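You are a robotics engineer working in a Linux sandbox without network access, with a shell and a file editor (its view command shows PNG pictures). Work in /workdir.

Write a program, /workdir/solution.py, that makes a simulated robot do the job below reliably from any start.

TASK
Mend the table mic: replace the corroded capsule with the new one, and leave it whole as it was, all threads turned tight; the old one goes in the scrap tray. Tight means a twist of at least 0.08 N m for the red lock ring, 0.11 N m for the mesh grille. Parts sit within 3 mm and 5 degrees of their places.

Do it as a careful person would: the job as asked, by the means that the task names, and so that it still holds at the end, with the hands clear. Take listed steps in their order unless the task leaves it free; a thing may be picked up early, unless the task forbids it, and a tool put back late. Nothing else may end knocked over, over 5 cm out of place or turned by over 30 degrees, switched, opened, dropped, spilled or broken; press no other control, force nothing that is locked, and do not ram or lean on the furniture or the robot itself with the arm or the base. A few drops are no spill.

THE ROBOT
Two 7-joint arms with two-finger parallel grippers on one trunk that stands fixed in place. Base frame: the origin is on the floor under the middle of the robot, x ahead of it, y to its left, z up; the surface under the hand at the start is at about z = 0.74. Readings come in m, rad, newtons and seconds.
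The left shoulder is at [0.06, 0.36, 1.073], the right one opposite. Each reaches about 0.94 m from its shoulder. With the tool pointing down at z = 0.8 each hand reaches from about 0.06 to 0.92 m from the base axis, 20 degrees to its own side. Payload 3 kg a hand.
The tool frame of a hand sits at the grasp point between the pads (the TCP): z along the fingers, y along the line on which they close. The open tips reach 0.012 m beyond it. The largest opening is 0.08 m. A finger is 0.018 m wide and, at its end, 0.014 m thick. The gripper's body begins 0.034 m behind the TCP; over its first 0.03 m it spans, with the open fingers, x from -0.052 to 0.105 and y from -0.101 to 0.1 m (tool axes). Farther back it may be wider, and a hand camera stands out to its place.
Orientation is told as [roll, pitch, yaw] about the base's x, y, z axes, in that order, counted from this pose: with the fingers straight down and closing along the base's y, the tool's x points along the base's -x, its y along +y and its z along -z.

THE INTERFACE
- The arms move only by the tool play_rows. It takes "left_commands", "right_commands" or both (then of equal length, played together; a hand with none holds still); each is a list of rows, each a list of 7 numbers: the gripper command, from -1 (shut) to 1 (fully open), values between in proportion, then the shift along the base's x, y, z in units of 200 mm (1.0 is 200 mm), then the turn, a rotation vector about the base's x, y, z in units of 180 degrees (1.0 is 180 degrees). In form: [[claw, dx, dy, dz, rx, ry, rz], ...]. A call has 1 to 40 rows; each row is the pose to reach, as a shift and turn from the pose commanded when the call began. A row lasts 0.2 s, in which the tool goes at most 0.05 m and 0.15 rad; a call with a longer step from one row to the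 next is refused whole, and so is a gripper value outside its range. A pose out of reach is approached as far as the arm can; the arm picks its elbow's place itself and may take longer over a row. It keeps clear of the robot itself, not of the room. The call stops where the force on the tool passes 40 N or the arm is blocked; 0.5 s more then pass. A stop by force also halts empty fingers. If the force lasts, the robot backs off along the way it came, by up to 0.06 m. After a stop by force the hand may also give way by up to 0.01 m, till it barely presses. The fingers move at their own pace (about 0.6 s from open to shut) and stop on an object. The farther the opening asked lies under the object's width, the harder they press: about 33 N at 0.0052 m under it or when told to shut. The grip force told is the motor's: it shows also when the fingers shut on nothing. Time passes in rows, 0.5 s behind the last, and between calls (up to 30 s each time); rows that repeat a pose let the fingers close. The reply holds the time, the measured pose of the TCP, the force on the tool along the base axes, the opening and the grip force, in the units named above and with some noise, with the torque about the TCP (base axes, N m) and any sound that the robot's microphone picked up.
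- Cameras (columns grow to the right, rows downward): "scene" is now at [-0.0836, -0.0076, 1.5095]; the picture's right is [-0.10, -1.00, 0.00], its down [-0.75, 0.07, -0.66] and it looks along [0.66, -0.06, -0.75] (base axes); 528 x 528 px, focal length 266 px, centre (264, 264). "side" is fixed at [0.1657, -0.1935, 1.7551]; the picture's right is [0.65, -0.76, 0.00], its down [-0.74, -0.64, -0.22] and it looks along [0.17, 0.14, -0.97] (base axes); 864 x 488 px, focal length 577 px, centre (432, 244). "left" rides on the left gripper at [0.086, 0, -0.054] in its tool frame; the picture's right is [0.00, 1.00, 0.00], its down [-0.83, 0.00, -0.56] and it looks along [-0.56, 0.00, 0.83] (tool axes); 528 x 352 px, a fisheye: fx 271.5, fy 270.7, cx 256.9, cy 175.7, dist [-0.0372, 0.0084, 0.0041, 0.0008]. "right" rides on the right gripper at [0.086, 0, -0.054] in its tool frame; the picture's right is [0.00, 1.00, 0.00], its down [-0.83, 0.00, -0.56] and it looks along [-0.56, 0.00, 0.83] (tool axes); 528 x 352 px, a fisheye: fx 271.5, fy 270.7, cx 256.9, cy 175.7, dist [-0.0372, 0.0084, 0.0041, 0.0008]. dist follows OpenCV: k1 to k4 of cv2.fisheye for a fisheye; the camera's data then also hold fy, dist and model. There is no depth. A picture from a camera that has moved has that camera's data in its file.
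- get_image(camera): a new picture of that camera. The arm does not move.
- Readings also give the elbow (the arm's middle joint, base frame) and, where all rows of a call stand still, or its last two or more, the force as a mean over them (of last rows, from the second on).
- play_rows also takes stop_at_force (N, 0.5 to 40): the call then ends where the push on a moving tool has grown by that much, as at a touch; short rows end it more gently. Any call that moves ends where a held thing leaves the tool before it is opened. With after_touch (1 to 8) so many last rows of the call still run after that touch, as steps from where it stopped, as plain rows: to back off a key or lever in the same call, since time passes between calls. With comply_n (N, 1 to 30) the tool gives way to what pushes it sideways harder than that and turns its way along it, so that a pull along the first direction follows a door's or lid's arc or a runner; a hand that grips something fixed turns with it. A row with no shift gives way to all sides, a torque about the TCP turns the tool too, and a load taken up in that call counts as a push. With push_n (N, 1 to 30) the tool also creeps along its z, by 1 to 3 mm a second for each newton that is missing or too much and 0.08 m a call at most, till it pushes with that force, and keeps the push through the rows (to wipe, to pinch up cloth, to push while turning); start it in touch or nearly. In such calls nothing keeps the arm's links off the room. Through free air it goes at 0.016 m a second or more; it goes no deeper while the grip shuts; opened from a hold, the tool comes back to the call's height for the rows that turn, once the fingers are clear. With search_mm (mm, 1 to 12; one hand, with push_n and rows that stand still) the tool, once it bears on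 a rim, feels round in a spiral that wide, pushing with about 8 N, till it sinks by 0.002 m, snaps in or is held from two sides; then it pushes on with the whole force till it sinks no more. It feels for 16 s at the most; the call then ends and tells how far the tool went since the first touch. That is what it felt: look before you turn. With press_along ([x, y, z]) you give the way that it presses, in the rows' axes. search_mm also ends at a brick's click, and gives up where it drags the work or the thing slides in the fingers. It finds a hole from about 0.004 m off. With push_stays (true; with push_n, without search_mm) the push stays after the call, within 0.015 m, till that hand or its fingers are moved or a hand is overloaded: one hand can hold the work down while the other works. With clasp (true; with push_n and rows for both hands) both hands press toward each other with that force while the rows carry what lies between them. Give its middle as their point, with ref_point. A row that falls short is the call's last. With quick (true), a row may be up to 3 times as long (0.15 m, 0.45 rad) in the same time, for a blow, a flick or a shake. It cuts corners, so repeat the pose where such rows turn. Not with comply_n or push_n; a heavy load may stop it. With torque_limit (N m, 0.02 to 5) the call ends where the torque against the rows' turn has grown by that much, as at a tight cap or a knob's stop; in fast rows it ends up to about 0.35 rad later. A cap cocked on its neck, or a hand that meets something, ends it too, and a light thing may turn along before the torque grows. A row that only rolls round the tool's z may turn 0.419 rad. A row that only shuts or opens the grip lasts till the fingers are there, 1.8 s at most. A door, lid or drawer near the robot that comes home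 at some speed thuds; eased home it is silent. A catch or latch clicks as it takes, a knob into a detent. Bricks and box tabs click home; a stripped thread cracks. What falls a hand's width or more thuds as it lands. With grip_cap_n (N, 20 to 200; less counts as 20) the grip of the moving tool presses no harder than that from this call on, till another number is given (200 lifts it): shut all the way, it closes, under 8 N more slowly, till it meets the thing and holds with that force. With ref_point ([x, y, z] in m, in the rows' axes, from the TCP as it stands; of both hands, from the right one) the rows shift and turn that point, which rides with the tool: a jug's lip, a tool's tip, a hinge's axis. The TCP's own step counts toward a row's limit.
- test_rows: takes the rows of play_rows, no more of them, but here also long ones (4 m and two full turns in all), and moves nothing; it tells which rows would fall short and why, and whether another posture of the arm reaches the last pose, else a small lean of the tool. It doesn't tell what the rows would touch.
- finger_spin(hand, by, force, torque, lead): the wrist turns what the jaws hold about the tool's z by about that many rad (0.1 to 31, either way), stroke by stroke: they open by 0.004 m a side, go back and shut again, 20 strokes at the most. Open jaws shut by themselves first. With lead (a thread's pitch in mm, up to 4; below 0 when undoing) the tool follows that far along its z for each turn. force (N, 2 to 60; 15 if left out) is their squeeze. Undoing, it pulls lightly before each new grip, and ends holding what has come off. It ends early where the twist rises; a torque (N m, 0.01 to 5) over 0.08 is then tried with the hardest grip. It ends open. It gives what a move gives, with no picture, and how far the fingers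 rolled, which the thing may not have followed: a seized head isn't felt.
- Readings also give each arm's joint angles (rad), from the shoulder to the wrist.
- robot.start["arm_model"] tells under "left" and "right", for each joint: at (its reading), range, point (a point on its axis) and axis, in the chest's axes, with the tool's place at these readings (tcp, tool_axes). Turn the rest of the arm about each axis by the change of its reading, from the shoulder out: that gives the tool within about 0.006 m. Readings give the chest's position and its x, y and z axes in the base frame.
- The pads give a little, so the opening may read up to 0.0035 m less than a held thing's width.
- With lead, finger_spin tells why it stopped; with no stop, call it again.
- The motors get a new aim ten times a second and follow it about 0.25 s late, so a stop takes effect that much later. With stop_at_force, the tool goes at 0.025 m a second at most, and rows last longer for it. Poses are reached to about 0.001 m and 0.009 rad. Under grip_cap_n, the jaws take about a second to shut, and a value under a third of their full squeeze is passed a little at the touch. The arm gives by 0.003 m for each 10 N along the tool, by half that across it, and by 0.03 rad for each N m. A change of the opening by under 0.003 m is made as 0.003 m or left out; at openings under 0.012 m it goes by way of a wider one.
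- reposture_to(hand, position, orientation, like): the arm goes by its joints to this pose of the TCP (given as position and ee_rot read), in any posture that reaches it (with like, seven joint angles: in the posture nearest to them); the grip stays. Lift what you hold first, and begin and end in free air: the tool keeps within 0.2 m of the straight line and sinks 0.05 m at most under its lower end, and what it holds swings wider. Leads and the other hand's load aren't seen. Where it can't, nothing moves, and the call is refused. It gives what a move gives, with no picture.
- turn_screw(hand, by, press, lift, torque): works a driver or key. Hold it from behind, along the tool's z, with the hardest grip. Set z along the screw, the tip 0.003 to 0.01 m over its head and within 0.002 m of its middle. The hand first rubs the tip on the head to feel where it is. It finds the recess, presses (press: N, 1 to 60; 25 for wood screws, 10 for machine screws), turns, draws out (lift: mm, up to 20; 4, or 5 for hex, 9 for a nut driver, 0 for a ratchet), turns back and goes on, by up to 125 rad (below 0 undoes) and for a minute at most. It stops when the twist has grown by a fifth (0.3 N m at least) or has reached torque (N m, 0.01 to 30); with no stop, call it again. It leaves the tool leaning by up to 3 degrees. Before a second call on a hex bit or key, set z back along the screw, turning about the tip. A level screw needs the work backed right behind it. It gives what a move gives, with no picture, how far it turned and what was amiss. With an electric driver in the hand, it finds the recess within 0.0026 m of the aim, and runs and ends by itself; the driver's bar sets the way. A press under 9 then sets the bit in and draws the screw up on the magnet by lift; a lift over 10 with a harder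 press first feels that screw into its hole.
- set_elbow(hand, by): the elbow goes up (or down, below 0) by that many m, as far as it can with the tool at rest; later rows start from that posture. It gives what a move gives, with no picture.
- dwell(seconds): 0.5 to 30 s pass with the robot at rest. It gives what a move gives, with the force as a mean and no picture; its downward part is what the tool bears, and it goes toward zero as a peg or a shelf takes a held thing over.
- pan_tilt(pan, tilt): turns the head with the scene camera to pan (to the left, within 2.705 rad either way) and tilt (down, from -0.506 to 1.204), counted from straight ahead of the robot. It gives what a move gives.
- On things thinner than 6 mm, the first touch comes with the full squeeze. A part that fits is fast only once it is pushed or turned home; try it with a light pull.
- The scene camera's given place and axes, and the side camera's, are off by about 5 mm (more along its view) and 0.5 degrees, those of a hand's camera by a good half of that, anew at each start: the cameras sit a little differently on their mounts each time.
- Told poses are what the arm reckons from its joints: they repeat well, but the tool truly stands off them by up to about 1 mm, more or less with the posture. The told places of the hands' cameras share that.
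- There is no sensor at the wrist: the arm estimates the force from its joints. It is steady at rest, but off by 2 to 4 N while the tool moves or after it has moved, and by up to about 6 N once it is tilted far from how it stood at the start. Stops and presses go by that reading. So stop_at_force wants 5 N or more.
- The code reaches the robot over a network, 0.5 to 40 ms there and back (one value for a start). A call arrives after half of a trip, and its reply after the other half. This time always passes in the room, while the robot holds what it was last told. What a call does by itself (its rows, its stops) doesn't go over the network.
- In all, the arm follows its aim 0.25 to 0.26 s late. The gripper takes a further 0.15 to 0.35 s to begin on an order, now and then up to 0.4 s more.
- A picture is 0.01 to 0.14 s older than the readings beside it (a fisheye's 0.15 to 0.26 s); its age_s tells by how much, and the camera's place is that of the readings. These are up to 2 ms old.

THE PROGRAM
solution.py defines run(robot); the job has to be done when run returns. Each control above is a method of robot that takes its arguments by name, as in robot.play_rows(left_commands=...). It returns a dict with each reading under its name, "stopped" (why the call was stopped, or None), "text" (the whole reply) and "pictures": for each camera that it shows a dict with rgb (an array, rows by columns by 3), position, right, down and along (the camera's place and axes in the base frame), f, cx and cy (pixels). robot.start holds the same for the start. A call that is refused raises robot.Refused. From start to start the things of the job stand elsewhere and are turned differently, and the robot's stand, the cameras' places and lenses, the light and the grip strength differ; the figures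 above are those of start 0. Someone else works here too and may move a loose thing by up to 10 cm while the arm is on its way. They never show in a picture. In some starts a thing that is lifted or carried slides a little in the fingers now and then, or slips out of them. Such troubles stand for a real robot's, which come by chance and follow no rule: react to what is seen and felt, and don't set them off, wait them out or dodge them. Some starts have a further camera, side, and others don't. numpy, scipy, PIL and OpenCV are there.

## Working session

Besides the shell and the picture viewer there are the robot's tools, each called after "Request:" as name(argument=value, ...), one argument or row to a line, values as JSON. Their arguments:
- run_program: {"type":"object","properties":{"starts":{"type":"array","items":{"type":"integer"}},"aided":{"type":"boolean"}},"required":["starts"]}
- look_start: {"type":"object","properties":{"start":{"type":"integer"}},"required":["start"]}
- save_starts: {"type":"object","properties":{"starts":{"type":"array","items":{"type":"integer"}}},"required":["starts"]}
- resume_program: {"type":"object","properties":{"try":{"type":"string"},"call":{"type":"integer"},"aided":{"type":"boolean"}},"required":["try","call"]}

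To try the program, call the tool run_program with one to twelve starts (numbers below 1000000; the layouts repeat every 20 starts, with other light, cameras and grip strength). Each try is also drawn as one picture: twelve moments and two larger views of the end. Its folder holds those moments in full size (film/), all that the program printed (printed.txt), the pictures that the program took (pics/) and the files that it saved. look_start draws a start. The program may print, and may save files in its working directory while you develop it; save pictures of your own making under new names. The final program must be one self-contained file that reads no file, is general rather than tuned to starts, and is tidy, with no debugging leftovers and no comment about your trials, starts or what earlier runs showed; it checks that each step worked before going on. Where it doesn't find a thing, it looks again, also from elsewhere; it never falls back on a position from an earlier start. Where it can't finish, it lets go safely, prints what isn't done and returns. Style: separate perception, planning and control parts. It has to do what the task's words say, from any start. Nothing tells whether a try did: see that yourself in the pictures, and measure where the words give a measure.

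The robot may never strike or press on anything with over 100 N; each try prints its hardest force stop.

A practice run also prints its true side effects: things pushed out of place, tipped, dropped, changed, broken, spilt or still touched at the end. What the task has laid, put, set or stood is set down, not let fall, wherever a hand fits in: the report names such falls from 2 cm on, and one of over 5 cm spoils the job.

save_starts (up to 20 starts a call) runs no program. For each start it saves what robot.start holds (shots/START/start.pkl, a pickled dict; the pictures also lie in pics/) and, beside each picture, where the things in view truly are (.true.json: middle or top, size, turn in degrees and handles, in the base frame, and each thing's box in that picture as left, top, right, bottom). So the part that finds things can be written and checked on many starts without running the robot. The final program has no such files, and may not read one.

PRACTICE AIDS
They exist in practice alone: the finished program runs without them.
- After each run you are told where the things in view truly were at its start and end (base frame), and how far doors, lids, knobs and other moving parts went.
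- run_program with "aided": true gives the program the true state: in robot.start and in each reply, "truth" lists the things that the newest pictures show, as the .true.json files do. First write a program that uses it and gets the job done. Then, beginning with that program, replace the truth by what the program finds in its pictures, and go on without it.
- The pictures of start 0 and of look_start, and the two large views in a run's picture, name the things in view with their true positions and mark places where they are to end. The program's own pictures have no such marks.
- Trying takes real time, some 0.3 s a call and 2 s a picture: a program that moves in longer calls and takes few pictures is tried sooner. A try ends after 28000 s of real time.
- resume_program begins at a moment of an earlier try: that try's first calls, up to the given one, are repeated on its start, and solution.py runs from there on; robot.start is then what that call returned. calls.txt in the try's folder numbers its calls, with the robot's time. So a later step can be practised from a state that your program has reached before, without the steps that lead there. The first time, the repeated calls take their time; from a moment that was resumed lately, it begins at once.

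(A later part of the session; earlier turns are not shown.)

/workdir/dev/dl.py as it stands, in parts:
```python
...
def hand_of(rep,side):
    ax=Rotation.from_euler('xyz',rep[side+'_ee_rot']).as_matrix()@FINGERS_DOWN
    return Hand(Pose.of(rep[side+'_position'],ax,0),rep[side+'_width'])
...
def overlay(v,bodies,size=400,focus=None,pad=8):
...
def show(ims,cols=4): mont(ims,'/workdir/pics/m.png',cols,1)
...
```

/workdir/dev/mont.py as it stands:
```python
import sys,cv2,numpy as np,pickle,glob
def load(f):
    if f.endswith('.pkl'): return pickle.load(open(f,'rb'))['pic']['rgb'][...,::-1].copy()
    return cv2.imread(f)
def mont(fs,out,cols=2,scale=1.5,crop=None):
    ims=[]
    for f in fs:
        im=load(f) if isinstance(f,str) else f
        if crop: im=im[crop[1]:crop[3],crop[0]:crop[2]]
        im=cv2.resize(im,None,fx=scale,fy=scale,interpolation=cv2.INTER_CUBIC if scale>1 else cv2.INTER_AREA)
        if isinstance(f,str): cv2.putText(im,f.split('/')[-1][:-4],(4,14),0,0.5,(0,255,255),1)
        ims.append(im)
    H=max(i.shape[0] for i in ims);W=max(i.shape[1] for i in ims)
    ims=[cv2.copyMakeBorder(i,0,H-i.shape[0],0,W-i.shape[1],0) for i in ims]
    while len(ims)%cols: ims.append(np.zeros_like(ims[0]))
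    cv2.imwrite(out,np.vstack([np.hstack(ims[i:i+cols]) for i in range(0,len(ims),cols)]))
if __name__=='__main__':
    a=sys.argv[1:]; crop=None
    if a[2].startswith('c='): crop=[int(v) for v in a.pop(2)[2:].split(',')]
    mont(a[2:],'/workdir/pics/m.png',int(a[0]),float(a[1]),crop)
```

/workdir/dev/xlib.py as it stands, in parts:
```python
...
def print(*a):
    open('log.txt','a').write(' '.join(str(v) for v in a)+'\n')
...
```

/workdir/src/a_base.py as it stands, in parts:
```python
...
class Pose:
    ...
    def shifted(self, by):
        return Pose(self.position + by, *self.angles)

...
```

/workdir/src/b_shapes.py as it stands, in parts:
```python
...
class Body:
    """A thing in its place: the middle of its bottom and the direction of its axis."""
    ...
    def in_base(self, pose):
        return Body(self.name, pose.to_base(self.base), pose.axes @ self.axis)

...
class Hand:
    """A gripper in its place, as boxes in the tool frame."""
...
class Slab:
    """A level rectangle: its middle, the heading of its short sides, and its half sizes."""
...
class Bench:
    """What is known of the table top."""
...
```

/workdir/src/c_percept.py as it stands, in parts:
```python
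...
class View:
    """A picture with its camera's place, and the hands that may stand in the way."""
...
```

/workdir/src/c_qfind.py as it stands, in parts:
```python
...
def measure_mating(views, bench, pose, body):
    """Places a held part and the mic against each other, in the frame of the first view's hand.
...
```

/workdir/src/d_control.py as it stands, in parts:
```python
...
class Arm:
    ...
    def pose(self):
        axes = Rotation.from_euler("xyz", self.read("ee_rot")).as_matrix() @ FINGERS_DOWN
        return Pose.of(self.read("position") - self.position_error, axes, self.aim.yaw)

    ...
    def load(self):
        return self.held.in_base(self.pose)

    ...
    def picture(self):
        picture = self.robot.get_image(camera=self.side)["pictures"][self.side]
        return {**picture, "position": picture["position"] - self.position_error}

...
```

View /workdir/start0/pics/000_side.png

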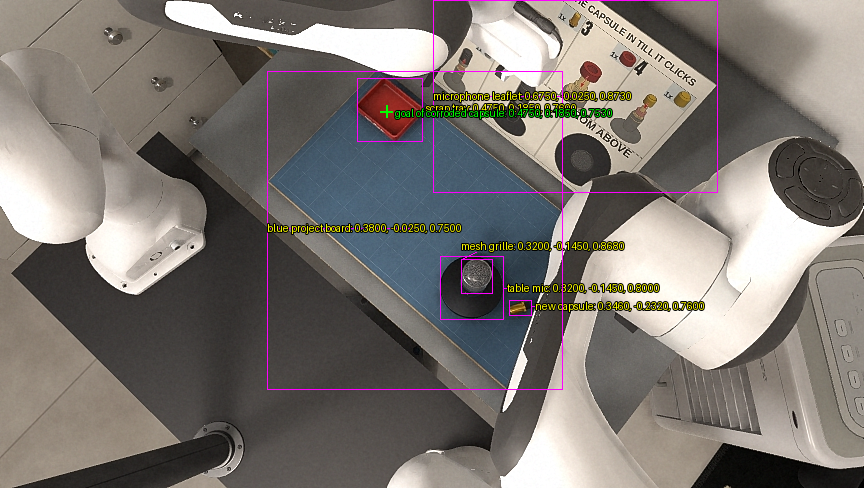

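View /workdir/runs/016_start102/film.png

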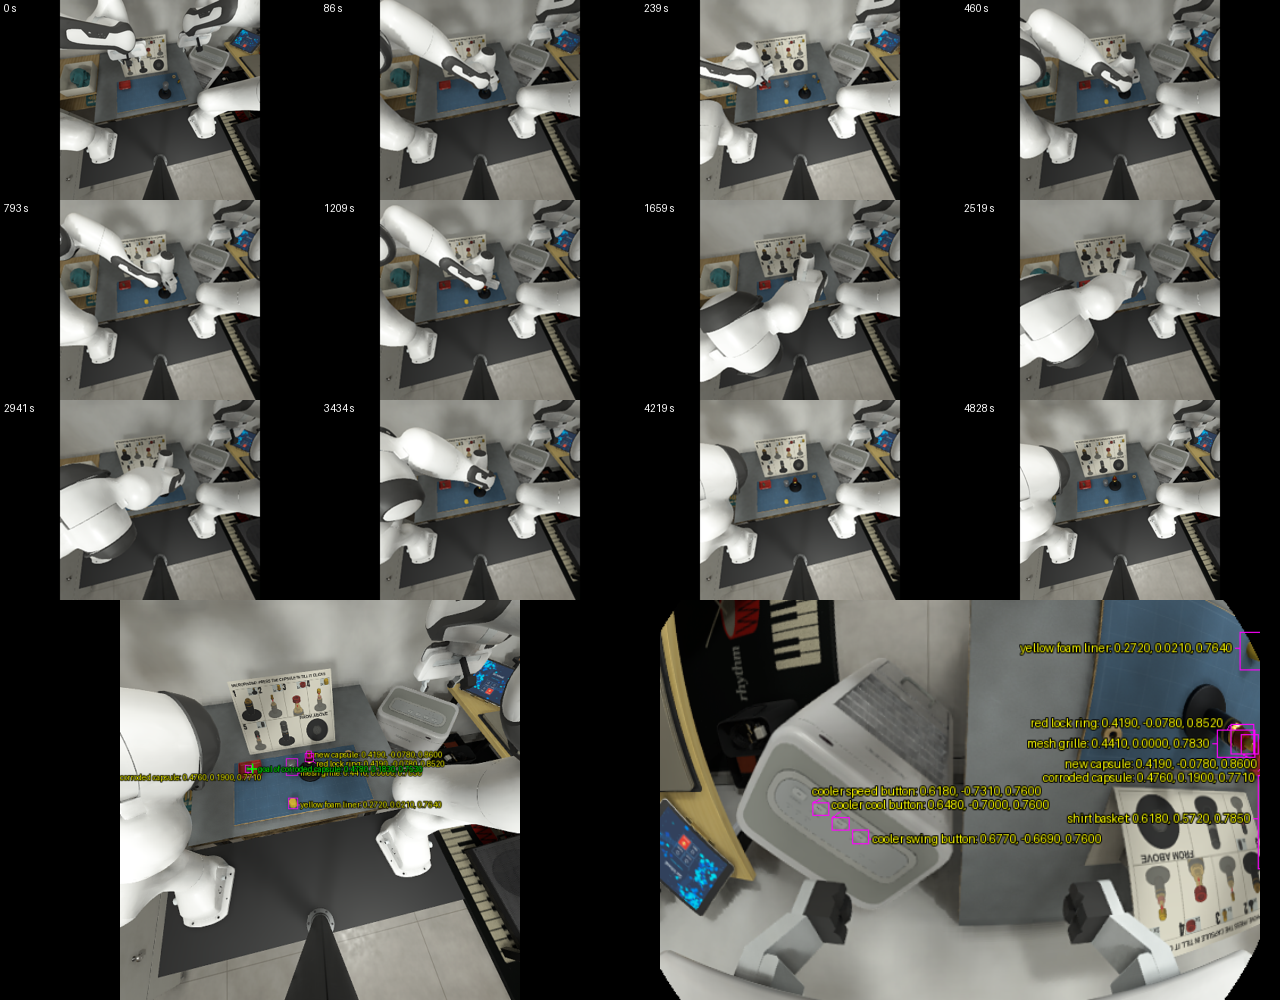

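```bash
cd /workdir/runs/016_start102; python3 - <<'EOF'
import pickle,glob,numpy as np
np.set_printoptions(precision=2,suppress=True,linewidth=200)
for f in sorted(glob.glob('x*left.pkl'))[::2]:
    r=pickle.load(open(f,'rb'))['reply']; print(f[:4],r['t'],np.array(r['left_position']),np.array(r['left_joint angles']),np.array(r['left_elbow']))
EOF
grep -n "table mic" log.txt | head; sed -n '400,470p' log.txt | grep -v " l 1 " | cut -c1-150
```

```text
x007 35.2 [ 0.4  -0.02  1.06] [0.59 0.14 0.13 1.9  0.32 1.51 0.64] [0.16 0.28 1.37]
x009 41.6 [ 0.32 -0.14  0.95] [ 0.93  0.2   0.16  2.14 -0.04  0.81  1.15] [0.13 0.24 1.37]
x011 50.6 [ 0.32 -0.14  0.95] [ 0.58  0.23  0.52  2.12 -0.16  0.82 -2.58] [0.16 0.25 1.36]
x013 56.1 [ 0.32 -0.14  0.95] [ 0.48  0.26  0.63  2.13 -0.21  0.81 -3.07] [0.17 0.25 1.36]
x015 115.7 [ 0.43 -0.    0.96] [ 1.09  0.07 -0.31  2.29  0.03  0.78  1.28] [0.13 0.28 1.38]
x017 130.7 [ 0.32 -0.14  0.94] [ 1.23  0.24 -0.14  2.14  0.05  0.78  1.06] [0.12 0.22 1.36]
x019 149.9 [0.27 0.02 0.92] [ 1.18 -0.18 -0.18  2.72 -0.06  0.6   1.05] [0.08 0.34 1.4 ]
x021 175.7 [ 0.32 -0.14  0.93] [ 1.    0.25  0.1   2.15 -0.03  0.74 -3.19] [0.14 0.22 1.36]
x023 237.6 [0.38 0.15 0.92] [ 1.59 -0.41 -1.1   2.75 -0.59  0.68  1.54] [0.14 0.45 1.38]
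x025 254.1 [ 0.32 -0.14  0.93] [ 2.11  0.5  -1.06  2.12  0.59  0.86  0.7 ] [0.03 0.16 1.33]
x027 272.5 [0.47 0.19 0.9 ] [ 1.95  0.18 -1.53  2.56  0.32  0.6   0.15] [0.11 0.27 1.38]
x032 318.0 [ 0.42 -0.05  0.92] [ 2.48 -1.34 -1.72  2.17 -0.76  0.94 -1.19] [0.35 0.49 1.13]
x034 369.6 [0.38 0.15 0.82] [ 1.25  0.14 -0.59  2.77  0.33  0.26  0.34] [0.14 0.27 1.38]
x036 391.6 [ 0.32 -0.14  0.9 ] [ 1.57  0.33 -0.49  2.15  0.23  0.72  0.94] [0.1  0.19 1.35]
x039 727.3 [ 0.32 -0.14  0.93] [ 0.75  0.26  0.34  2.15 -0.12  0.75  1.72] [0.16 0.23 1.36]
x041 1567.2 [ 0.32 -0.14  0.93] [-1.38 -0.32  2.46  2.14  0.29  0.77  1.44] [0.08 0.19 1.35]
x043 2535.3 [ 0.33 -0.14  0.93] [-0.81 -1.04  1.69  2.04  1.14  1.24  0.95] [-0.07  0.1   1.22]
x045 2810.2 [ 0.34 -0.14  0.93] [-1.42 -0.35  2.45  2.1   0.32  0.79  1.4 ] [0.09 0.19 1.35]
x047 3321.7 [ 0.34 -0.14  0.93] [-0.87 -0.93  1.76  2.04  1.04  1.16  0.99] [-0.05  0.11  1.25]
x049 3644.0 [ 0.35 -0.11  0.92] [-0.82 -0.96  1.7   2.13  1.09  1.17  0.94] [-0.06  0.11  1.24]
x051 4076.9 [ 0.38 -0.08  0.93] [-0.89 -1.11  1.62  2.12  1.2   1.29  0.9 ] [-0.06  0.09  1.21]
x053 4227.5 [ 0.41 -0.08  0.93] [-0.95 -1.27  1.57  2.07  1.31  1.44  0.86] [-0.05  0.07  1.17]
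8:      T table mic [0.32, -0.145, 0.8] yaw -90.0 tilt 0
166:      T table mic [0.322, -0.144, 0.8] yaw -87.0 tilt 0
601:      T table mic [0.322, -0.142, 0.8] yaw -106.0 tilt 0
935:      T table mic [0.323, -0.142, 0.8] yaw 172.0 tilt 0
1359:      T table mic [0.323, -0.143, 0.8] yaw 2.0 tilt 0
1683:      T table mic [0.326, -0.146, 0.8] yaw -87.0 tilt 0
2303:      T table mic [0.327, -0.145, 0.8] yaw 35.0 tilt 0
2574:      T table mic [0.342, -0.14, 0.8] yaw 6.0 tilt 0
2980:      T table mic [0.343, -0.14, 0.8] yaw 128.0 tilt 0
3036:      T table mic [0.347, -0.11, 0.8] yaw 22.0 tilt 0
turns 3.091 False True
twist -0.062
#319 535.9 l 40 [0.3218, -0.1426, 0.8587] [-145.7, 0.1, 0.0] F [-0.5, -0.1, 0.2] Tz 0.31 w 0.031 {'torque_limit': 0.25}  
#320 537.0 l 22 [0.3219, -0.1423, 0.8588] [-151.5, 0.0, 0.0] F [-0.5, -1.0, -1.7] Tz 0.03 w 0.0312 {'torque_limit': 0.25} ['stopped in row 2 (left han
turns 3.597 False True
twist -0.043
#331 546.3 l 22 [0.3218, -0.1422, 0.8587] [-151.5, 0.0, 0.0] F [-1.7, 0.6, 0.8] Tz 0.05 w 0.031 {'torque_limit': 0.25} ['stopped in row 3 (left hand):
turns 3.597 False True
twist 0.155
#342 555.1 l 22 [0.3216, -0.1422, 0.8588] [-151.9, 0.0, 0.0] F [0.2, 0.5, -0.9] Tz 0.02 w 0.031 {'torque_limit': 0.25} ['stopped in row 3 (left hand):
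turns 3.598 False True
twist 0.025
#353 563.7 l 22 [0.3225, -0.1422, 0.8585] [-152.2, 0.0, 0.0] F [0.2, -0.8, -0.3] Tz 0.11 w 0.031 {'torque_limit': 0.25} ['stopped in row 3 (left hand)
turns 3.599 False True
twist 0.073
#364 573.3 l 22 [0.3216, -0.1422, 0.8586] [-158.3, 0.0, 0.0] F [-0.7, -0.2, 0.2] Tz -0.01 w 0.031 {'torque_limit': 0.25} ['stopped in row 4 (left hand
turns 3.616 False True
```

```bash
cd /workdir/dev; cat >> dl.py <<'EOF'
def DRAW(s): LAST[:]=[s]
LAST=[]
def S(f):
    """view, bench, arm info from a job picture"""
    f=sorted(glob.glob('/workdir/runs/'+f+'*.pkl'))[0]; d=pickle.load(open(f,'rb')); st=d['state']; side='left' if f.endswith('left.pkl') else 'right'
    B=Bench(Slab(*st['board'])); B.tray=st['tray'] and Slab(*st['tray']); B.mic=st['mic']; B.mounted=st['mounted']; B.loose={k:Body(k,*v) for k,v in st['loose'].items()}
    hands={}
    for s in ('left','right'):
        h=hand_of(d['reply'],s); hands[s]=Hand(h.pose.shifted(-st['arms'][s]['pos']),h.opening)
    a=st['arms'][side]; pic={**d['pic'],'position':d['pic']['position']-a['pos']}
    v=View(pic,[hands[side],hands['left' if side=='right' else 'right']],a['cam']); v.truth=d['truth']; v.file=f
    v.load=a['held'] and Body(*a['held']).in_base(hands[side].pose)
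    return v,B
def rgb(v): return v.picture['rgb'][...,::-1].copy()
EOF
python3 - <<'EOF'
from dl import *
ims=[]
for a,b in ((31,32),(36,37)):
    v,B=S(f'016_start102/x{a:03d}'); w,_=S(f'016_start102/x{b:03d}')
    r=measure_mating([v,w],B,v.hands[0].pose,v.load); s=LAST[0]
    for i in (0,2):
        vv=s[i][0]; ims.append(cv2.resize(rgb(vv),(600,400))); ims.append(overlay(vv,s[i][1]+s[i+1][1],400,focus=s[i+1][1][0],pad=50))
show(ims,4)
EOF
```

```text
(no output)
```

View /workdir/pics/m.png

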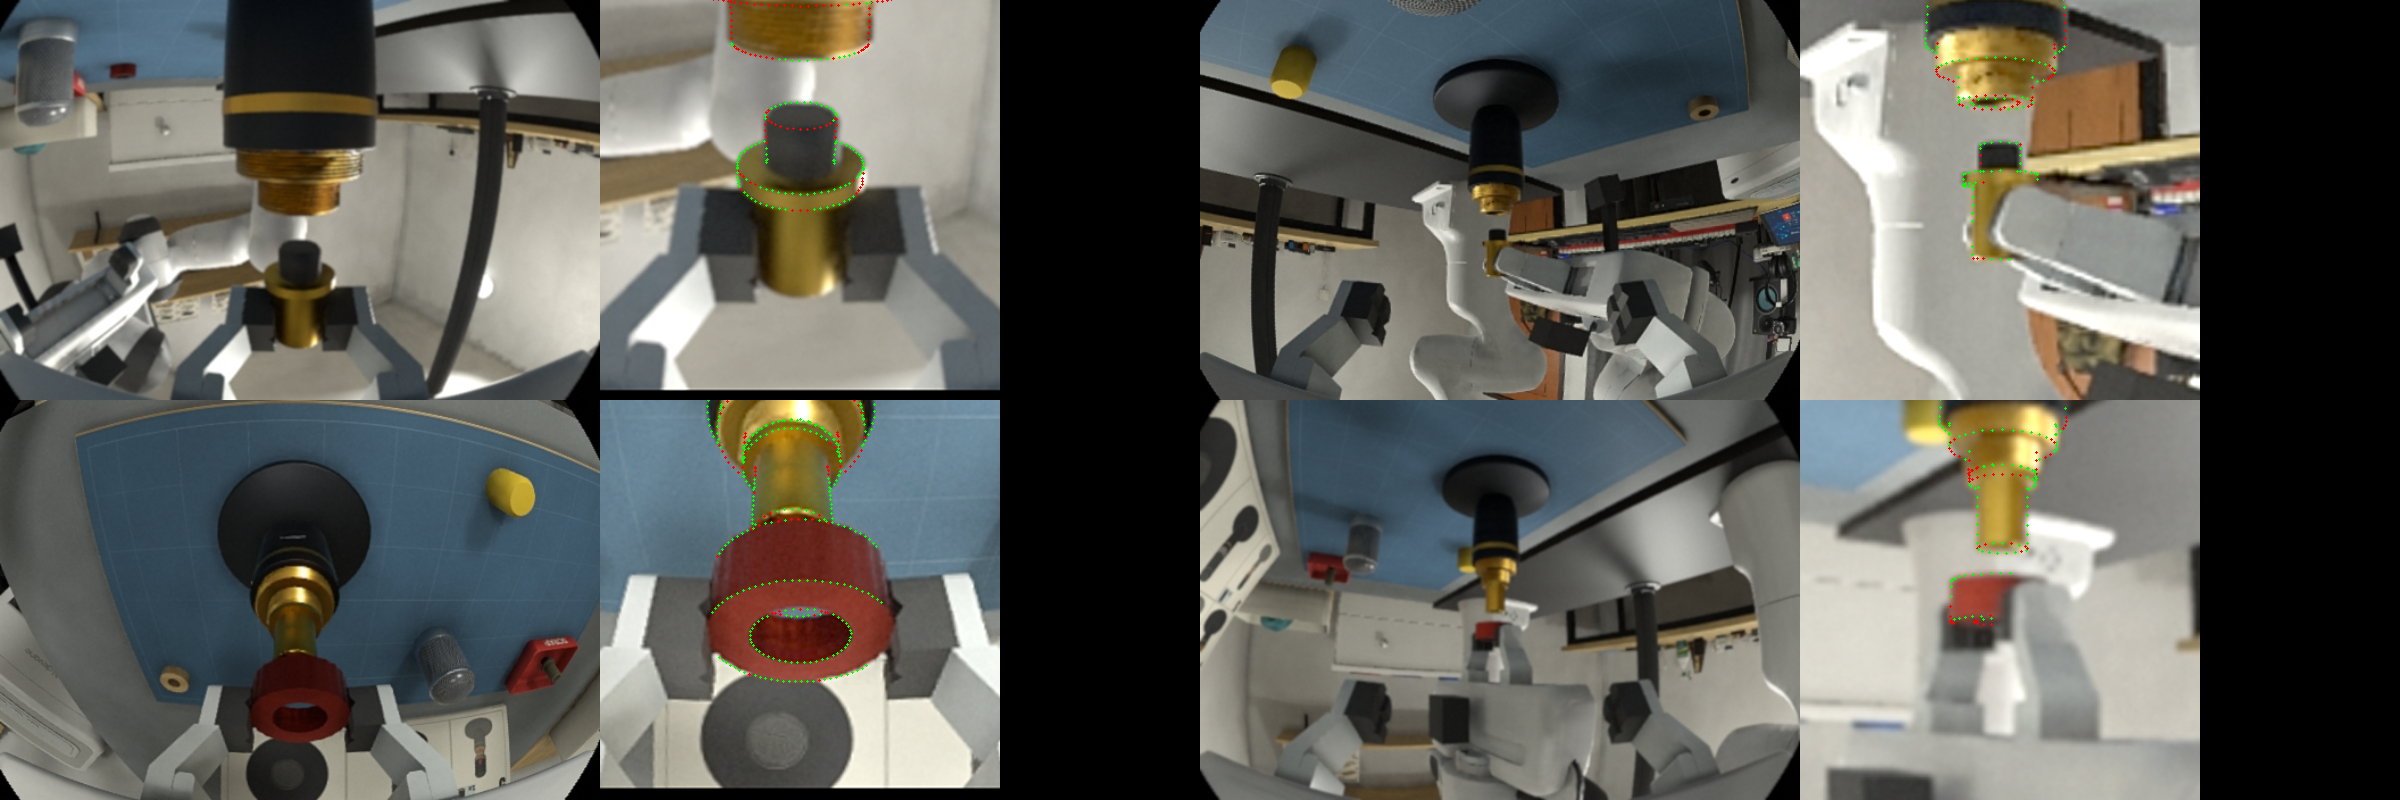

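```bash
cd /workdir && wc -l src/*.py && cat build.py && cat src/a_base.py src/b_shapes.py
```

```text
  119 src/a_base.py
  325 src/b_shapes.py
  177 src/c_percept.py
  231 src/c_qfind.py
  247 src/c_rplan.py
   22 src/collect1.py
  161 src/d_control.py
  466 src/e_job.py
   91 src/z_dev.py
 1839 total
#!/usr/bin/env python3
"""build.py [dev|final] [extra.py]"""
import sys,os,re
mode=sys.argv[1]
files=sorted(f for f in os.listdir('/workdir/src') if f[1]=='_' and f[0]<'y' and f.endswith('.py'))
src=''.join(open('/workdir/src/'+f).read() for f in files)
if mode=='dev':
    src+=open('/workdir/src/z_dev.py').read()
    for e in sys.argv[2:]: src+='\n'+open(e).read()
else:
    src=''.join(l for l in src.splitlines(True) if not l.lstrip().startswith(('NOTE(','DRAW(')))
    for i,l in enumerate(src.splitlines()):
        if len(l)>120: print('long line',i+1,len(l),l[:60])
compile(src,'solution.py','exec')
open('/workdir/solution.py','w').write(src); print(mode,len(src.splitlines()),'lines')
"""Mend the table mic: swap its corroded capsule for the new one and close it up again."""
import itertools
import re
from collections import namedtuple

import cv2
import numpy as np
from scipy.spatial.transform import Rotation

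# ======================================================================================
# Geometry
# ======================================================================================

MM = 0.001
DEG = np.pi / 180
TURN = 2 * np.pi
UP = np.array([0.0, 0.0, 1.0])
FINGERS_DOWN = np.diag([-1.0, 1.0, -1.0])


class Setback(Exception):
    """A step did not work out; it may be tried again."""


class NoWay(Setback):
    """None of the plans for a step is within reach."""


def unit(v):
    return v / np.maximum(np.linalg.norm(v, axis=-1, keepdims=True), 1e-12)


def rotation(vector):
    return Rotation.from_rotvec(vector).as_matrix()


def level(heading):
    return np.array([np.cos(heading), np.sin(heading), 0.0])


def heading_of(v):
    return np.arctan2(v[1], v[0])


def angle_between(a, b):
    return np.arctan2(np.linalg.norm(np.cross(a, b)), a @ b)


def swing(a, b):
    """The shortest rotation that takes direction a to direction b."""
    return rotation(unit(np.cross(a, b)) * angle_between(a, b))


def apart(p, q):
    """Distance in the horizontal plane."""
    return np.linalg.norm((np.asarray(p) - q)[..., :2], axis=-1)


class Pose:
    """A hand's pose: the TCP, an unwrapped yaw, and a lean in the yawed frame.

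    The hand camera faces the way of the yaw; a positive pitch lifts the camera's side.
    """

    def __init__(self, position, yaw, pitch=0.0, roll=0.0):
        self.position = np.array(position, float)
        self.angles = np.array([yaw, pitch, roll], float)
        self.yaw = yaw
        self.axes = rotation(UP * yaw) @ rotation([roll, pitch, 0.0]) @ FINGERS_DOWN

    @staticmethod
    def of(position, axes, near_yaw):
        turned = axes @ FINGERS_DOWN
        _, _, z, w = Rotation.from_matrix(turned).as_quat()
        yaw = 2 * np.arctan2(z, w)
        yaw += TURN * np.round((near_yaw - yaw) / TURN)
        roll, pitch, _ = Rotation.from_matrix(rotation(-UP * yaw) @ turned).as_rotvec()
        return Pose(position, yaw, pitch, roll)

    def shifted(self, by):
        return Pose(self.position + by, *self.angles)

    def at_height(self, z):
        return self.shifted(UP * (z - self.position[2]))

    def yawed(self, yaw):
        return Pose(self.position, yaw, *self.angles[1:])

    def toward(self, other, share):
        return Pose(self.position + share * (other.position - self.position),
                    *(self.angles + share * (other.angles - self.angles)))

    def is_near(self, other, distance, angle):
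        return (np.linalg.norm(other.position - self.position) < distance
                and np.abs(other.angles - self.angles).max() < angle)

    def to_base(self, points):
        return self.position + points @ self.axes.T

    def to_tool(self, points):
        return (points - self.position) @ self.axes


def between(poses, step, turn):
    """Poses that lead from the first through the others, no farther apart than a step and a turn."""
    path = []
    for start, end in zip(poses, poses[1:]):
        count = int(np.ceil(max(np.linalg.norm(end.position - start.position) / step,
                                np.linalg.norm(end.angles - start.angles) / turn, 1e-6)))
        path += [start.toward(end, (i + 1) / count) for i in range(count)]
    return path


def carrying(held, base, yaw):
    """The pose in which a part, given in the tool frame, stands upright with its bottom at base."""
    roll, pitch, _ = Rotation.from_matrix(swing(FINGERS_DOWN @ held.axis, UP)).as_rotvec()
    return Pose(base - Pose(base, yaw, pitch, roll).axes @ held.base, yaw, pitch, roll)


# ======================================================================================
# The things and the hand
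# ======================================================================================

class Shape:
    """A solid of revolution.

    Its section runs from the axis out along the bottom, up, and back to the axis. Each
    corner is (radius, height, whether it shows as an edge, colour from there on), in mm.
    """

    CELL = 0.1 * MM

    def __init__(self, *corners):
        self.section = np.array([c[:2] for c in corners]) * MM
        self.creases = [c[2] for c in corners]
        self.colours = [c[3] for c in corners]
        self.radius, self.height = self.section.max(0)
        run = np.diff(self.section, axis=0)
        self.lengths = np.linalg.norm(run, axis=1)
        self.normals = unit(run[:, ::-1] * [1, -1])
        cells = np.round(self.section / self.CELL).astype(np.int32) + [0, 1]
        filled = cv2.fillPoly(np.zeros(cells.max(0)[::-1] + 2, np.uint8), [cells], 1)
        self.filled = cv2.erode(filled, np.ones((5, 5))) > 0
        circles = [a + (b - a) * share for a, b, length in zip(self.section, self.section[1:], self.lengths)
                   for share in np.arange(0, 1, 9 * MM / length)]
        self.cloud = np.array([r * level(angle) + UP * h for r, h in circles
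                               for angle in np.arange(0, TURN, TURN / max(8, min(24, int(r / MM))))])

    def holds(self, radius, height):
        row = np.clip(np.round(height / self.CELL).astype(int) + 1, 0, self.filled.shape[0] - 1)
        return self.filled[row, np.minimum(np.round(radius / self.CELL).astype(int), self.filled.shape[1] - 1)]


def capsule_shape(colour):
    return Shape((0, 0, 0, "dark"), (6.1, 0, 1, "dark"), (6.1, 9.3, 0, colour), (11.3, 9.3, 1, colour),
                 (11.3, 12.5, 1, colour), (8.3, 12.5, 0, colour), (8.3, 35, 1, None), (0, 35, 0, None))


SHAPES = {
    "mic": Shape((0, 0, 0, None), (55, 0, 1, "dark"), (55, 7.2, 0, "dark"), (18, 13, 0, None), (21, 35, 0, None),
                 (21.7, 71.6, 0, None), (22, 84.7, 0, None), (18.4, 84.7, 0, "gold"), (18.4, 93.8, 1, "gold"),
                 (11.5, 93.8, 0, "gold"), (11.5, 103.4, 1, "gold"), (7.3, 103.4, 1, None), (7.3, 93, 0, None),
                 (0, 93, 0, None)),
    "grille": Shape((0, 56, 0, None), (19, 56, 0, None), (19, 0, 0, None), (22, 0, 1, None), (22, 13, 0, None),
                    (21.5, 13.1, 0, "grey"), (21.5, 56.3, 0, "grey"), (22.2, 57.5, 0, "grey"), (22.2, 58.4, 0, "grey"),
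                    (19, 62.6, 0, "grey"), (14, 65.8, 0, "grey"), (7, 67.9, 0, "grey"), (0, 68.5, 0, None)),
    "foam": Shape((0, 21, 0, None), (9, 21, 0, None), (9, 0, 1, "gold"), (16.5, 0, 1, "gold"),
                  (16.5, 25.6, 0, "gold"), (13.1, 30.2, 0, "gold"), (0, 30.2, 0, None)),
    "ring": Shape((8.7, 10, 0, None), (12, 10, 0, None), (12, 0, 1, "red"), (16.3, 0, 1, "red"),
                  (16.3, 13.3, 1, "red"), (8.7, 13.3, 1, None), (8.7, 10, 0, None)),
    "new capsule": capsule_shape("gold"),
    "old capsule": capsule_shape("olive"),
    "nest": Shape((7, 0, 0, None), (16.5, 0, 1, "wood"), (16.5, 10, 1, "wood"), (7, 10, 1, None), (7, 0, 0, None)),
}

Part = namedtuple("Part", [
    "colour",  # what it is looked for by
    "seat",  # the height of its bottom over the mic's foot when it is home
    "play",  # how much higher it rests before it is screwed or pressed home
    "entry",  # the height of its bottom at which the close fit begins
    "free",  # the fingers stay above this height of it
    "width",  # where it is held
    "slope",  # of its axis when it lies on its side
])
PARTS = {
    "grille": Part("grey", 84.7 * MM, 3 * MM, 94 * MM, 36 * MM, 43 * MM, 0),
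    "foam": Part("gold", 109.3 * MM, 0, 129 * MM, 8 * MM, 32.5 * MM, 0),
    "ring": Part("red", 96 * MM, 3 * MM, 119 * MM, 2 * MM, 31.5 * MM, 0),
    "old capsule": Part("olive", 94.1 * MM, 1.3 * MM, 103.4 * MM, 14.5 * MM, 16.4 * MM, -7.6 * DEG),
    "new capsule": Part("gold", 94.1 * MM, 1.3 * MM, 103.4 * MM, 14.5 * MM, 16.4 * MM, -7.6 * DEG),
}
THREADED, THREAD_TURNS, THREAD_PITCH = ("grille", "ring"), 3, 1 * MM
ASSEMBLY = ["new capsule", "ring", "foam", "grille"]


class Body:
    """A thing in its place: the middle of its bottom and the direction of its axis."""

    def __init__(self, name, base, axis=UP):
        self.name, self.shape = name, SHAPES[name]
        self.base, self.axis = np.array(base, float), unit(np.array(axis, float))

    @property
    def middle(self):
        return self.point(self.shape.height / 2)

    @property
    def stands(self):
        return abs(self.axis[2]) > 0.5

    @property
    def lowest(self):
        radius, height = self.shape.section.T
        return self.base[2] + (height * self.axis[2] - radius * np.hypot(*self.axis[:2])).min()

    def point(self, height):
        return self.base + self.axis * height

    def moved(self, shift, turn=(0, 0, 0)):
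        axis = rotation(turn) @ self.axis
        return Body(self.name, self.middle + shift - axis * self.shape.height / 2, axis)

    def in_tool(self, pose):
        return Body(self.name, pose.to_tool(self.base), self.axis @ pose.axes)

    def in_base(self, pose):
        return Body(self.name, pose.to_base(self.base), pose.axes @ self.axis)

    def cloud(self):
        return self.base + self.shape.cloud @ swing(UP, self.axis + 1e-9).T

    def distance(self, points):
        """From the points to the cylinder that encloses this body."""
        radius, height = self.polar(points)
        half = self.shape.height / 2
        return np.hypot(np.maximum(radius - self.shape.radius, 0), np.maximum(np.abs(height - half) - half, 0))

    def polar(self, points):
        offset = points - self.base
        height = offset @ self.axis
        return np.sqrt(np.maximum((offset * offset).sum(-1) - height ** 2, 0)), height

    def hides(self, points, eye):
        """Which of the points lie behind this body, seen from the eye."""
        rays = unit(eye - points)
        span = np.hypot(self.shape.radius, self.shape.height / 2)
        nearest = ((self.middle - points) * rays).sum(1)
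        hidden = np.linalg.norm(points + rays * nearest[:, None] - self.middle, axis=1) < span
        hidden &= nearest > -span
        steps = np.maximum(nearest[hidden] - span, 1.5 * MM)[:, None] + np.arange(0, 2 * span, 1.2 * MM)
        march = points[hidden, None] + rays[hidden, None] * steps[..., None]
        hidden[hidden] = self.shape.holds(*self.polar(march)).any(1)
        return hidden

    def _frame(self, eye):
        offset = eye - self.base
        front = unit(offset - self.axis * (offset @ self.axis) + 1e-9 * np.array([1.0, 2.0, 3.0]))
        return front, np.cross(self.axis, front), offset @ front, offset @ self.axis

    def outline(self, eye, spacing):
        """Points and tangents on the creases and the silhouette, seen from the eye."""
        shape, (front, side, eye_out, eye_up) = self.shape, self._frame(eye)
        points, tangents = [], []

        def facing(segment, angle):
            (r, h), (nr, nh) = shape.section[segment], shape.normals[segment]
            return nr * (eye_out * np.cos(angle) - r) + nh * (eye_up - h) > 0

        for i, ((r, h), (nr, nh)) in enumerate(zip(shape.section, shape.normals)):
            if i and r:
                angle = np.linspace(0, TURN, int(max(12, TURN * r / spacing)), endpoint=False)
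                before, after = facing(i - 1, angle), facing(i, angle)
                angle = angle[before | after if shape.creases[i] else before != after][:, None]
                points.append(self.point(h) + r * (np.cos(angle) * front + np.sin(angle) * side))
                tangents.append(np.cos(angle) * side - np.sin(angle) * front)
            cosine = (r - nh * (eye_up - h) / nr) / eye_out if nr > 0.1 else 2
            count = int(shape.lengths[i] / spacing + 0.5)
            if abs(cosine) < 1 and count:
                run = shape.section[i + 1] - shape.section[i]
                along = shape.section[i] + run * (np.arange(count)[:, None] + 0.5) / count
                for sine in np.sqrt(1 - cosine ** 2) * np.array([1, -1]):
                    frame = np.array([cosine * front + sine * side, self.axis])
                    points.append(self.base + along @ frame)
                    tangents.append(np.tile(unit(run @ frame), (count, 1)))
        return np.vstack(points), np.vstack(tangents)

    def skin(self, eye, spacing):
        """Points on the coloured faces that are turned to the eye, and their colours."""
        shape, (front, side, _, _) = self.shape, self._frame(eye)
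        points, colours = [], []
        for i, colour in enumerate(shape.colours[:-1]):
            count = int(shape.lengths[i] / spacing + 0.7) if colour else 0
            for share in (np.arange(count) + 0.5) / max(count, 1):
                r, h = shape.section[i] + share * (shape.section[i + 1] - shape.section[i])
                angle = np.linspace(0, TURN, int(TURN * r / spacing) + 1, endpoint=False)[:, None]
                out = np.cos(angle) * front + np.sin(angle) * side
                ring = self.point(h) + r * out
                normal = shape.normals[i, 0] * out + shape.normals[i, 1] * self.axis
                points.append(ring[(unit(eye - ring) * normal).sum(1) > 0.3])
                colours += [colour] * len(points[-1])
        return np.vstack(points), np.array(colours)


class Hand:
    """A gripper in its place, as boxes in the tool frame."""

    CAMERA = np.array([86.0, 0.0, -54.0]) * MM
    GAZE = unit(np.array([-0.56, 0.0, 0.83]))
    TIP, HALF_FINGER, WIDEST = 12 * MM, 9 * MM, 80 * MM
    BODY = np.array([[(-52, -101, -66), (105, 101, -34)], [(-56, -56, -280), (56, 56, -66)]]) * MM
    CORNERS = np.array(list(itertools.product((0, 1), repeat=3)))

    def __init__(self, pose, opening):
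        self.pose, self.opening = pose, opening

    def fingers(self):
        half = self.opening / 2 / MM
        boxes = [[(-9, half, -12), (9, half + 14, 12)], [(-9, half + 4, -36), (9, half + 26, -8)]]
        return np.array(boxes + [np.sort(np.array(box) * [1, -1, 1], axis=0) for box in boxes]) * MM

    def boxes(self):
        return np.concatenate([self.fingers(), self.BODY])

    def corners(self):
        """The corners of each box, in the base frame."""
        boxes = self.boxes()
        return self.pose.to_base(boxes[:, :1] + self.CORNERS * (boxes[:, 1:] - boxes[:, :1]))

    def cloud(self):
        points = []
        for low, high in self.boxes():
            ticks = [np.linspace(a, b, int((b - a) / 0.025) + 2) for a, b in zip(low, high)]
            points.append(np.stack(np.meshgrid(*ticks), -1).reshape(-1, 3))
        return self.pose.to_base(np.vstack(points))

    def distances(self, points):
        """From each box to the nearest of the points."""
        local, boxes = self.pose.to_tool(points), self.boxes()
        gaps = np.maximum(np.maximum(boxes[:, :1] - local, local - boxes[:, 1:]), 0)
        return np.sqrt((gaps * gaps).sum(-1).min(-1))

    @staticmethod
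    def extent(axes, direction):
        """How far the fingertips reach from the TCP in a direction."""
        return Hand.TIP * max(axes[:, 2] @ direction, 0) + Hand.HALF_FINGER * abs(axes[:, 0] @ direction)

    @staticmethod
    def looking_at(target, distance, yaw, pitch):
        """The pose in which the camera has the target in the middle of its picture."""
        return Pose(target - Pose(target, yaw, pitch).axes @ (Hand.CAMERA + Hand.GAZE * distance), yaw, pitch)

    def hides(self, points, eye):
        """Which of the points lie behind the fingers or the palm, seen from the eye."""
        start, end = self.pose.to_tool(points), self.pose.to_tool(eye)
        run = end - start + 1e-12
        hidden = np.zeros(len(points), bool)
        palm = np.array([(-38, -104, -130), (40, 104, -33)]) * MM
        for low, high in [*self.fingers(), palm]:
            a, b = (low - 1.5 * MM - start) / run, (high + 1.5 * MM - start) / run
            enter, leave = np.minimum(a, b).max(1), np.maximum(a, b).min(1)
            hidden |= (enter < leave) & (leave > 0) & (enter < 1)
        return hidden


class Slab:
    """A level rectangle: its middle, the heading of its short sides, and its half sizes."""

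    def __init__(self, centre, heading, half):
        self.centre, self.heading, self.half = np.array(centre, float), heading, np.array(half)
        self.axes = rotation(UP * heading)[:, :2]

    def local(self, points):
        return (points - self.centre) @ self.axes

    def margin(self, points):
        """How far inside the edge points are; negative outside."""
        return (self.half - np.abs(self.local(points))).min(-1)

    def grid(self, step, margin):
        x, y = (np.linspace(-h, h, int(2 * h / step) + 1) for h in self.half - margin)
        return self.centre + np.array(list(itertools.product(x, y))) @ self.axes.T


class Bench:
    """What is known of the table top."""

    BOARD_THICKNESS = 9 * MM
    TRAY_HALF, TRAY_RIM, TRAY_FLOOR = np.array([40, 50]) * MM, 22 * MM, 4 * MM

    def __init__(self, board):
        self.board, self.tray, self.mic = board, None, None
        self.mounted = ["old capsule", "ring", "foam", "grille"]
        self.loose = {}

    def ground(self, points, doubt=0.0):
        """The height of what things at these points rest on; within the doubt, the higher one."""
        height = self.board.centre[2] - self.BOARD_THICKNESS * (self.board.margin(points) < -doubt)
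        if self.tray:
            height = height + self.TRAY_FLOOR * (self.tray.margin(points) > -doubt)
        return height

    def before_leaflet(self, points):
        """How far points are in front of the slanted leaflet that stands behind the board."""
        height = points[..., 2] - self.board.centre[2]
        ahead = self.board.half[0] + 0.035 + 0.5 * height - self.board.local(points)[..., 0]
        return np.maximum(0.9 * ahead, height - 0.27)

    def is_in_tray(self, name):
        return name in self.loose and self.tray.margin(self.loose[name].middle) > 8 * MM

    def takes(self, name):
        """Whether the next place on the mic is this part's."""
        if not self.mounted:
            return name.endswith("capsule")
        return [name] == ASSEMBLY[len(self.mounted):][:1]

    def seated(self, name, raised=0.0):
        return Body(name, self.mic + UP * (PARTS[name].seat + raised))

    def stack(self, mic=None):
        """The mic and what shows of the parts on it."""
        mic = self.mic if mic is None else mic
        names = ["grille"] if "grille" in self.mounted else self.mounted
        return [Body("mic", mic)] + [Body(name, mic + UP * PARTS[name].seat) for name in names]

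    def top(self):
        """The height of the mic with what is on it."""
        return max(body.point(body.shape.height)[2] for body in self.stack(self.board.centre))

    def hover_place(self):
        """Where the bottom of a part waits over the mic."""
        return np.r_[self.mic[:2], self.top() + 12 * MM]

    def tray_cloud(self):
        points = self.tray.grid(3 * MM, 0) if self.tray else np.zeros((0, 3))
        if self.tray:
            points = points[self.tray.margin(points) < 7 * MM][::2]
            points[:, 2] = self.board.centre[2] + self.TRAY_RIM
        return points

    def bodies(self, but=None):
        return ([] if self.mic is None else self.stack()) + [b for b in self.loose.values() if b.name != but]
```

```bash
cd /workdir && cat src/d_control.py
```

```text
# ======================================================================================
# Control
# ======================================================================================

class Arm:
    """One arm: turns poses into rows and keeps track of what it was told, holds and reads."""

    MAX_ROWS = 40

    def __init__(self, robot, side, sounds):
        self.robot, self.side, self.sounds = robot, side, sounds
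        self.sign = 1 if side == "left" else -1
        self.reply = robot.start
        model = robot.start["arm_model"][side]
        chest = np.array(robot.start["chest axes"]).T
        self.shoulder = robot.start["chest position"] + chest @ model["point"][0]
        self.roll_range = np.sort(self.sign * np.array(model["range"][6]))
        self.home = Pose(self.shoulder + [0.36, self.sign * 0.15, 0.02], 0.0)
        self.camera_error, self.position_error = np.zeros(6), np.zeros(3)
        self.opening = Hand.WIDEST
        self.held, self.held_width, self.held_lean = None, 0.0, np.zeros(2)
        position = np.array(self.read("position"))
        self.aim = Pose(position, heading_of(position - self.shoulder) + self.sign * self.read("joint angles")[6])
        self.aim = self.pose

    def read(self, name):
        return self.reply[f"{self.side}_{name}"]

    @property
    def pose(self):
        axes = Rotation.from_euler("xyz", self.read("ee_rot")).as_matrix() @ FINGERS_DOWN
        return Pose.of(self.read("position") - self.position_error, axes, self.aim.yaw)

    @property
    def hand(self):
        return Hand(self.pose, self.read("width"))

    @property
    def load(self):
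        return self.held.in_base(self.pose)

    def correct_position(self, error):
        """Takes off all further readings how far the arm misjudges its place."""
        self.position_error = self.position_error + error
        self.aim = self.aim.shifted(-error)

    def yaw_range(self, position, margin):
        """The yaws that the wrist allows at a position."""
        return heading_of(position - self.shoulder) + self.roll_range + [margin, -margin]

    def picture(self):
        picture = self.robot.get_image(camera=self.side)["pictures"][self.side]
        return {**picture, "position": picture["position"] - self.position_error}

    def _rows(self, path):
        rows, last = [], np.zeros(3)
        for pose, opening in path:
            turn = Rotation.from_matrix(pose.axes @ self.aim.axes.T).as_rotvec()
            last = min((turn + k * TURN * unit(turn) for k in (0, -1, 1)), key=lambda t: np.linalg.norm(t - last))
            row = 2 * opening / Hand.WIDEST - 1, *(pose.position - self.aim.position) / 0.2, *last / np.pi
            rows.append([float(value) for value in row])
        return {f"{self.side}_commands": rows}

    def _steady(self, poses):
        return [(pose, self.opening) for pose in poses]

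    def _play(self, path, **options):
        """Plays rows of (pose, opening); returns why they were stopped, or None."""
        for first in range(0, len(path), self.MAX_ROWS):
            piece = path[first:first + self.MAX_ROWS]
            self.reply = self.robot.play_rows(**self._rows(piece), **options)
            self.sounds += re.findall(r"snap|pop|crack", " ".join(re.findall(r"heard.*", self.reply["text"])))
            stopped, short = self.reply["stopped"], "out of reach" in self.reply["text"]
            self.aim, self.opening = piece[-1]
            if stopped or short or "push_n" in options:
                axes = self.pose.axes
                self.aim = min((pose for pose, _ in piece), key=lambda pose: np.linalg.norm(pose.axes - axes))
                self.aim = self.pose
            if self.held and self.read("width") < min(self.held_width, PARTS[self.held.name].width) - 7 * MM:
                name, self.held = self.held.name, None
                raise Setback(f"the {name} slipped out of the fingers")
            if short:
                raise Setback(f"the {self.side} hand fell short of a pose")
            if stopped:
                return stopped
        return None

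    def reaches(self, poses):
        path = self._steady(between([self.aim, *poses], 0.25, 0.6))
        try:
            return len(path) <= self.MAX_ROWS and "short" not in self.robot.test_rows(**self._rows(path))["text"]
        except self.robot.Refused:
            return False

    def go(self, *poses, step=0.04, rest=0, learn=0.3):
        """Moves through free air and rests for some rows; learns a share of how far it ends off its aim."""
        path = []
        for start, end in zip([self.aim, *poses], poses):
            if end is poses[-1] or not start.is_near(end, 0.5 * MM, 0.5 * DEG):
                path += path[-1:] + between([start, end], step, 0.14)
        stopped = self._play(self._steady(path + path[-1:] * rest))
        if stopped:
            raise Setback(f"the {self.side} hand was {stopped}")
        self.aim = self.aim.toward(self.pose, learn)

    def settle(self, goal):
        """Comes to rest at a nearby pose as exactly as the readings allow."""
        for _ in range(4):
            self.go(goal, step=0.008, rest=2, learn=0.7)
            if self.pose.is_near(goal, 0.3 * MM, 0.3 * DEG):
                return

    def feel(self, goal, force=7.0, step=5 * MM):
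        """Moves until it meets something; returns whether it did."""
        return bool(self._play(self._steady(between([self.aim, goal], step, 0.05)), stop_at_force=force))

    def touch(self, goal, step=5 * MM):
        """Like feel, but makes sure that a stop was no whim of the force reading."""
        for _ in range(4):
            start = self.aim
            if not self.feel(goal, step=step):
                return False
            if start.is_near(self.aim, 1.5 * MM, 1):
                break
            step = min(step, 1.5 * MM)
        return True

    def set_opening(self, opening):
        """Opens or shuts the fingers, and lets go of what they held; returns the width reached."""
        self.held = None
        if abs(min(opening, Hand.WIDEST) - self.opening) > 1 * MM:
            self._play([(self.aim, min(opening, Hand.WIDEST))])
        return self.read("width")

    def hold(self, held):
        """Takes note of a part, given in the tool frame, that the fingers have shut on."""
        self.held, self.held_width, self.held_lean = held, self.read("width"), self.aim.angles[1:]

    def regrip(self, pose, opening):
        """Opens, rolls to a pose on the same upright axis and shuts there; returns the width reached."""
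        start = pose.yawed(self.aim.yaw)
        path = [self.aim, *between([self.aim, start], 5 * MM, 0.05), *between([start, pose], 1, 0.41), pose]
        if self._play([(p, opening) for p in path] + [(pose, 0.0)]):
            raise Setback(f"the {self.side} hand met something while it rolled back")
        return self.read("width")

    def twist(self, pose, rate, **options):
        """Rolls to a pose on the same upright axis by rate a row; returns whether it was stopped."""
        start = pose.yawed(self.aim.yaw)
        path = between([self.aim, start], 5 * MM, 0.05) + between([start, pose], 1, rate)
        return bool(self._play(self._steady(path), **options))

    def torque(self):
        """The twist on the resting hand about the upright, as a mean of some readings."""
        readings = []
        for _ in range(4):
            self._play(self._steady([self.aim]))
            readings.append(self.read("wrist_torque")[2])
        return np.mean(readings)
```

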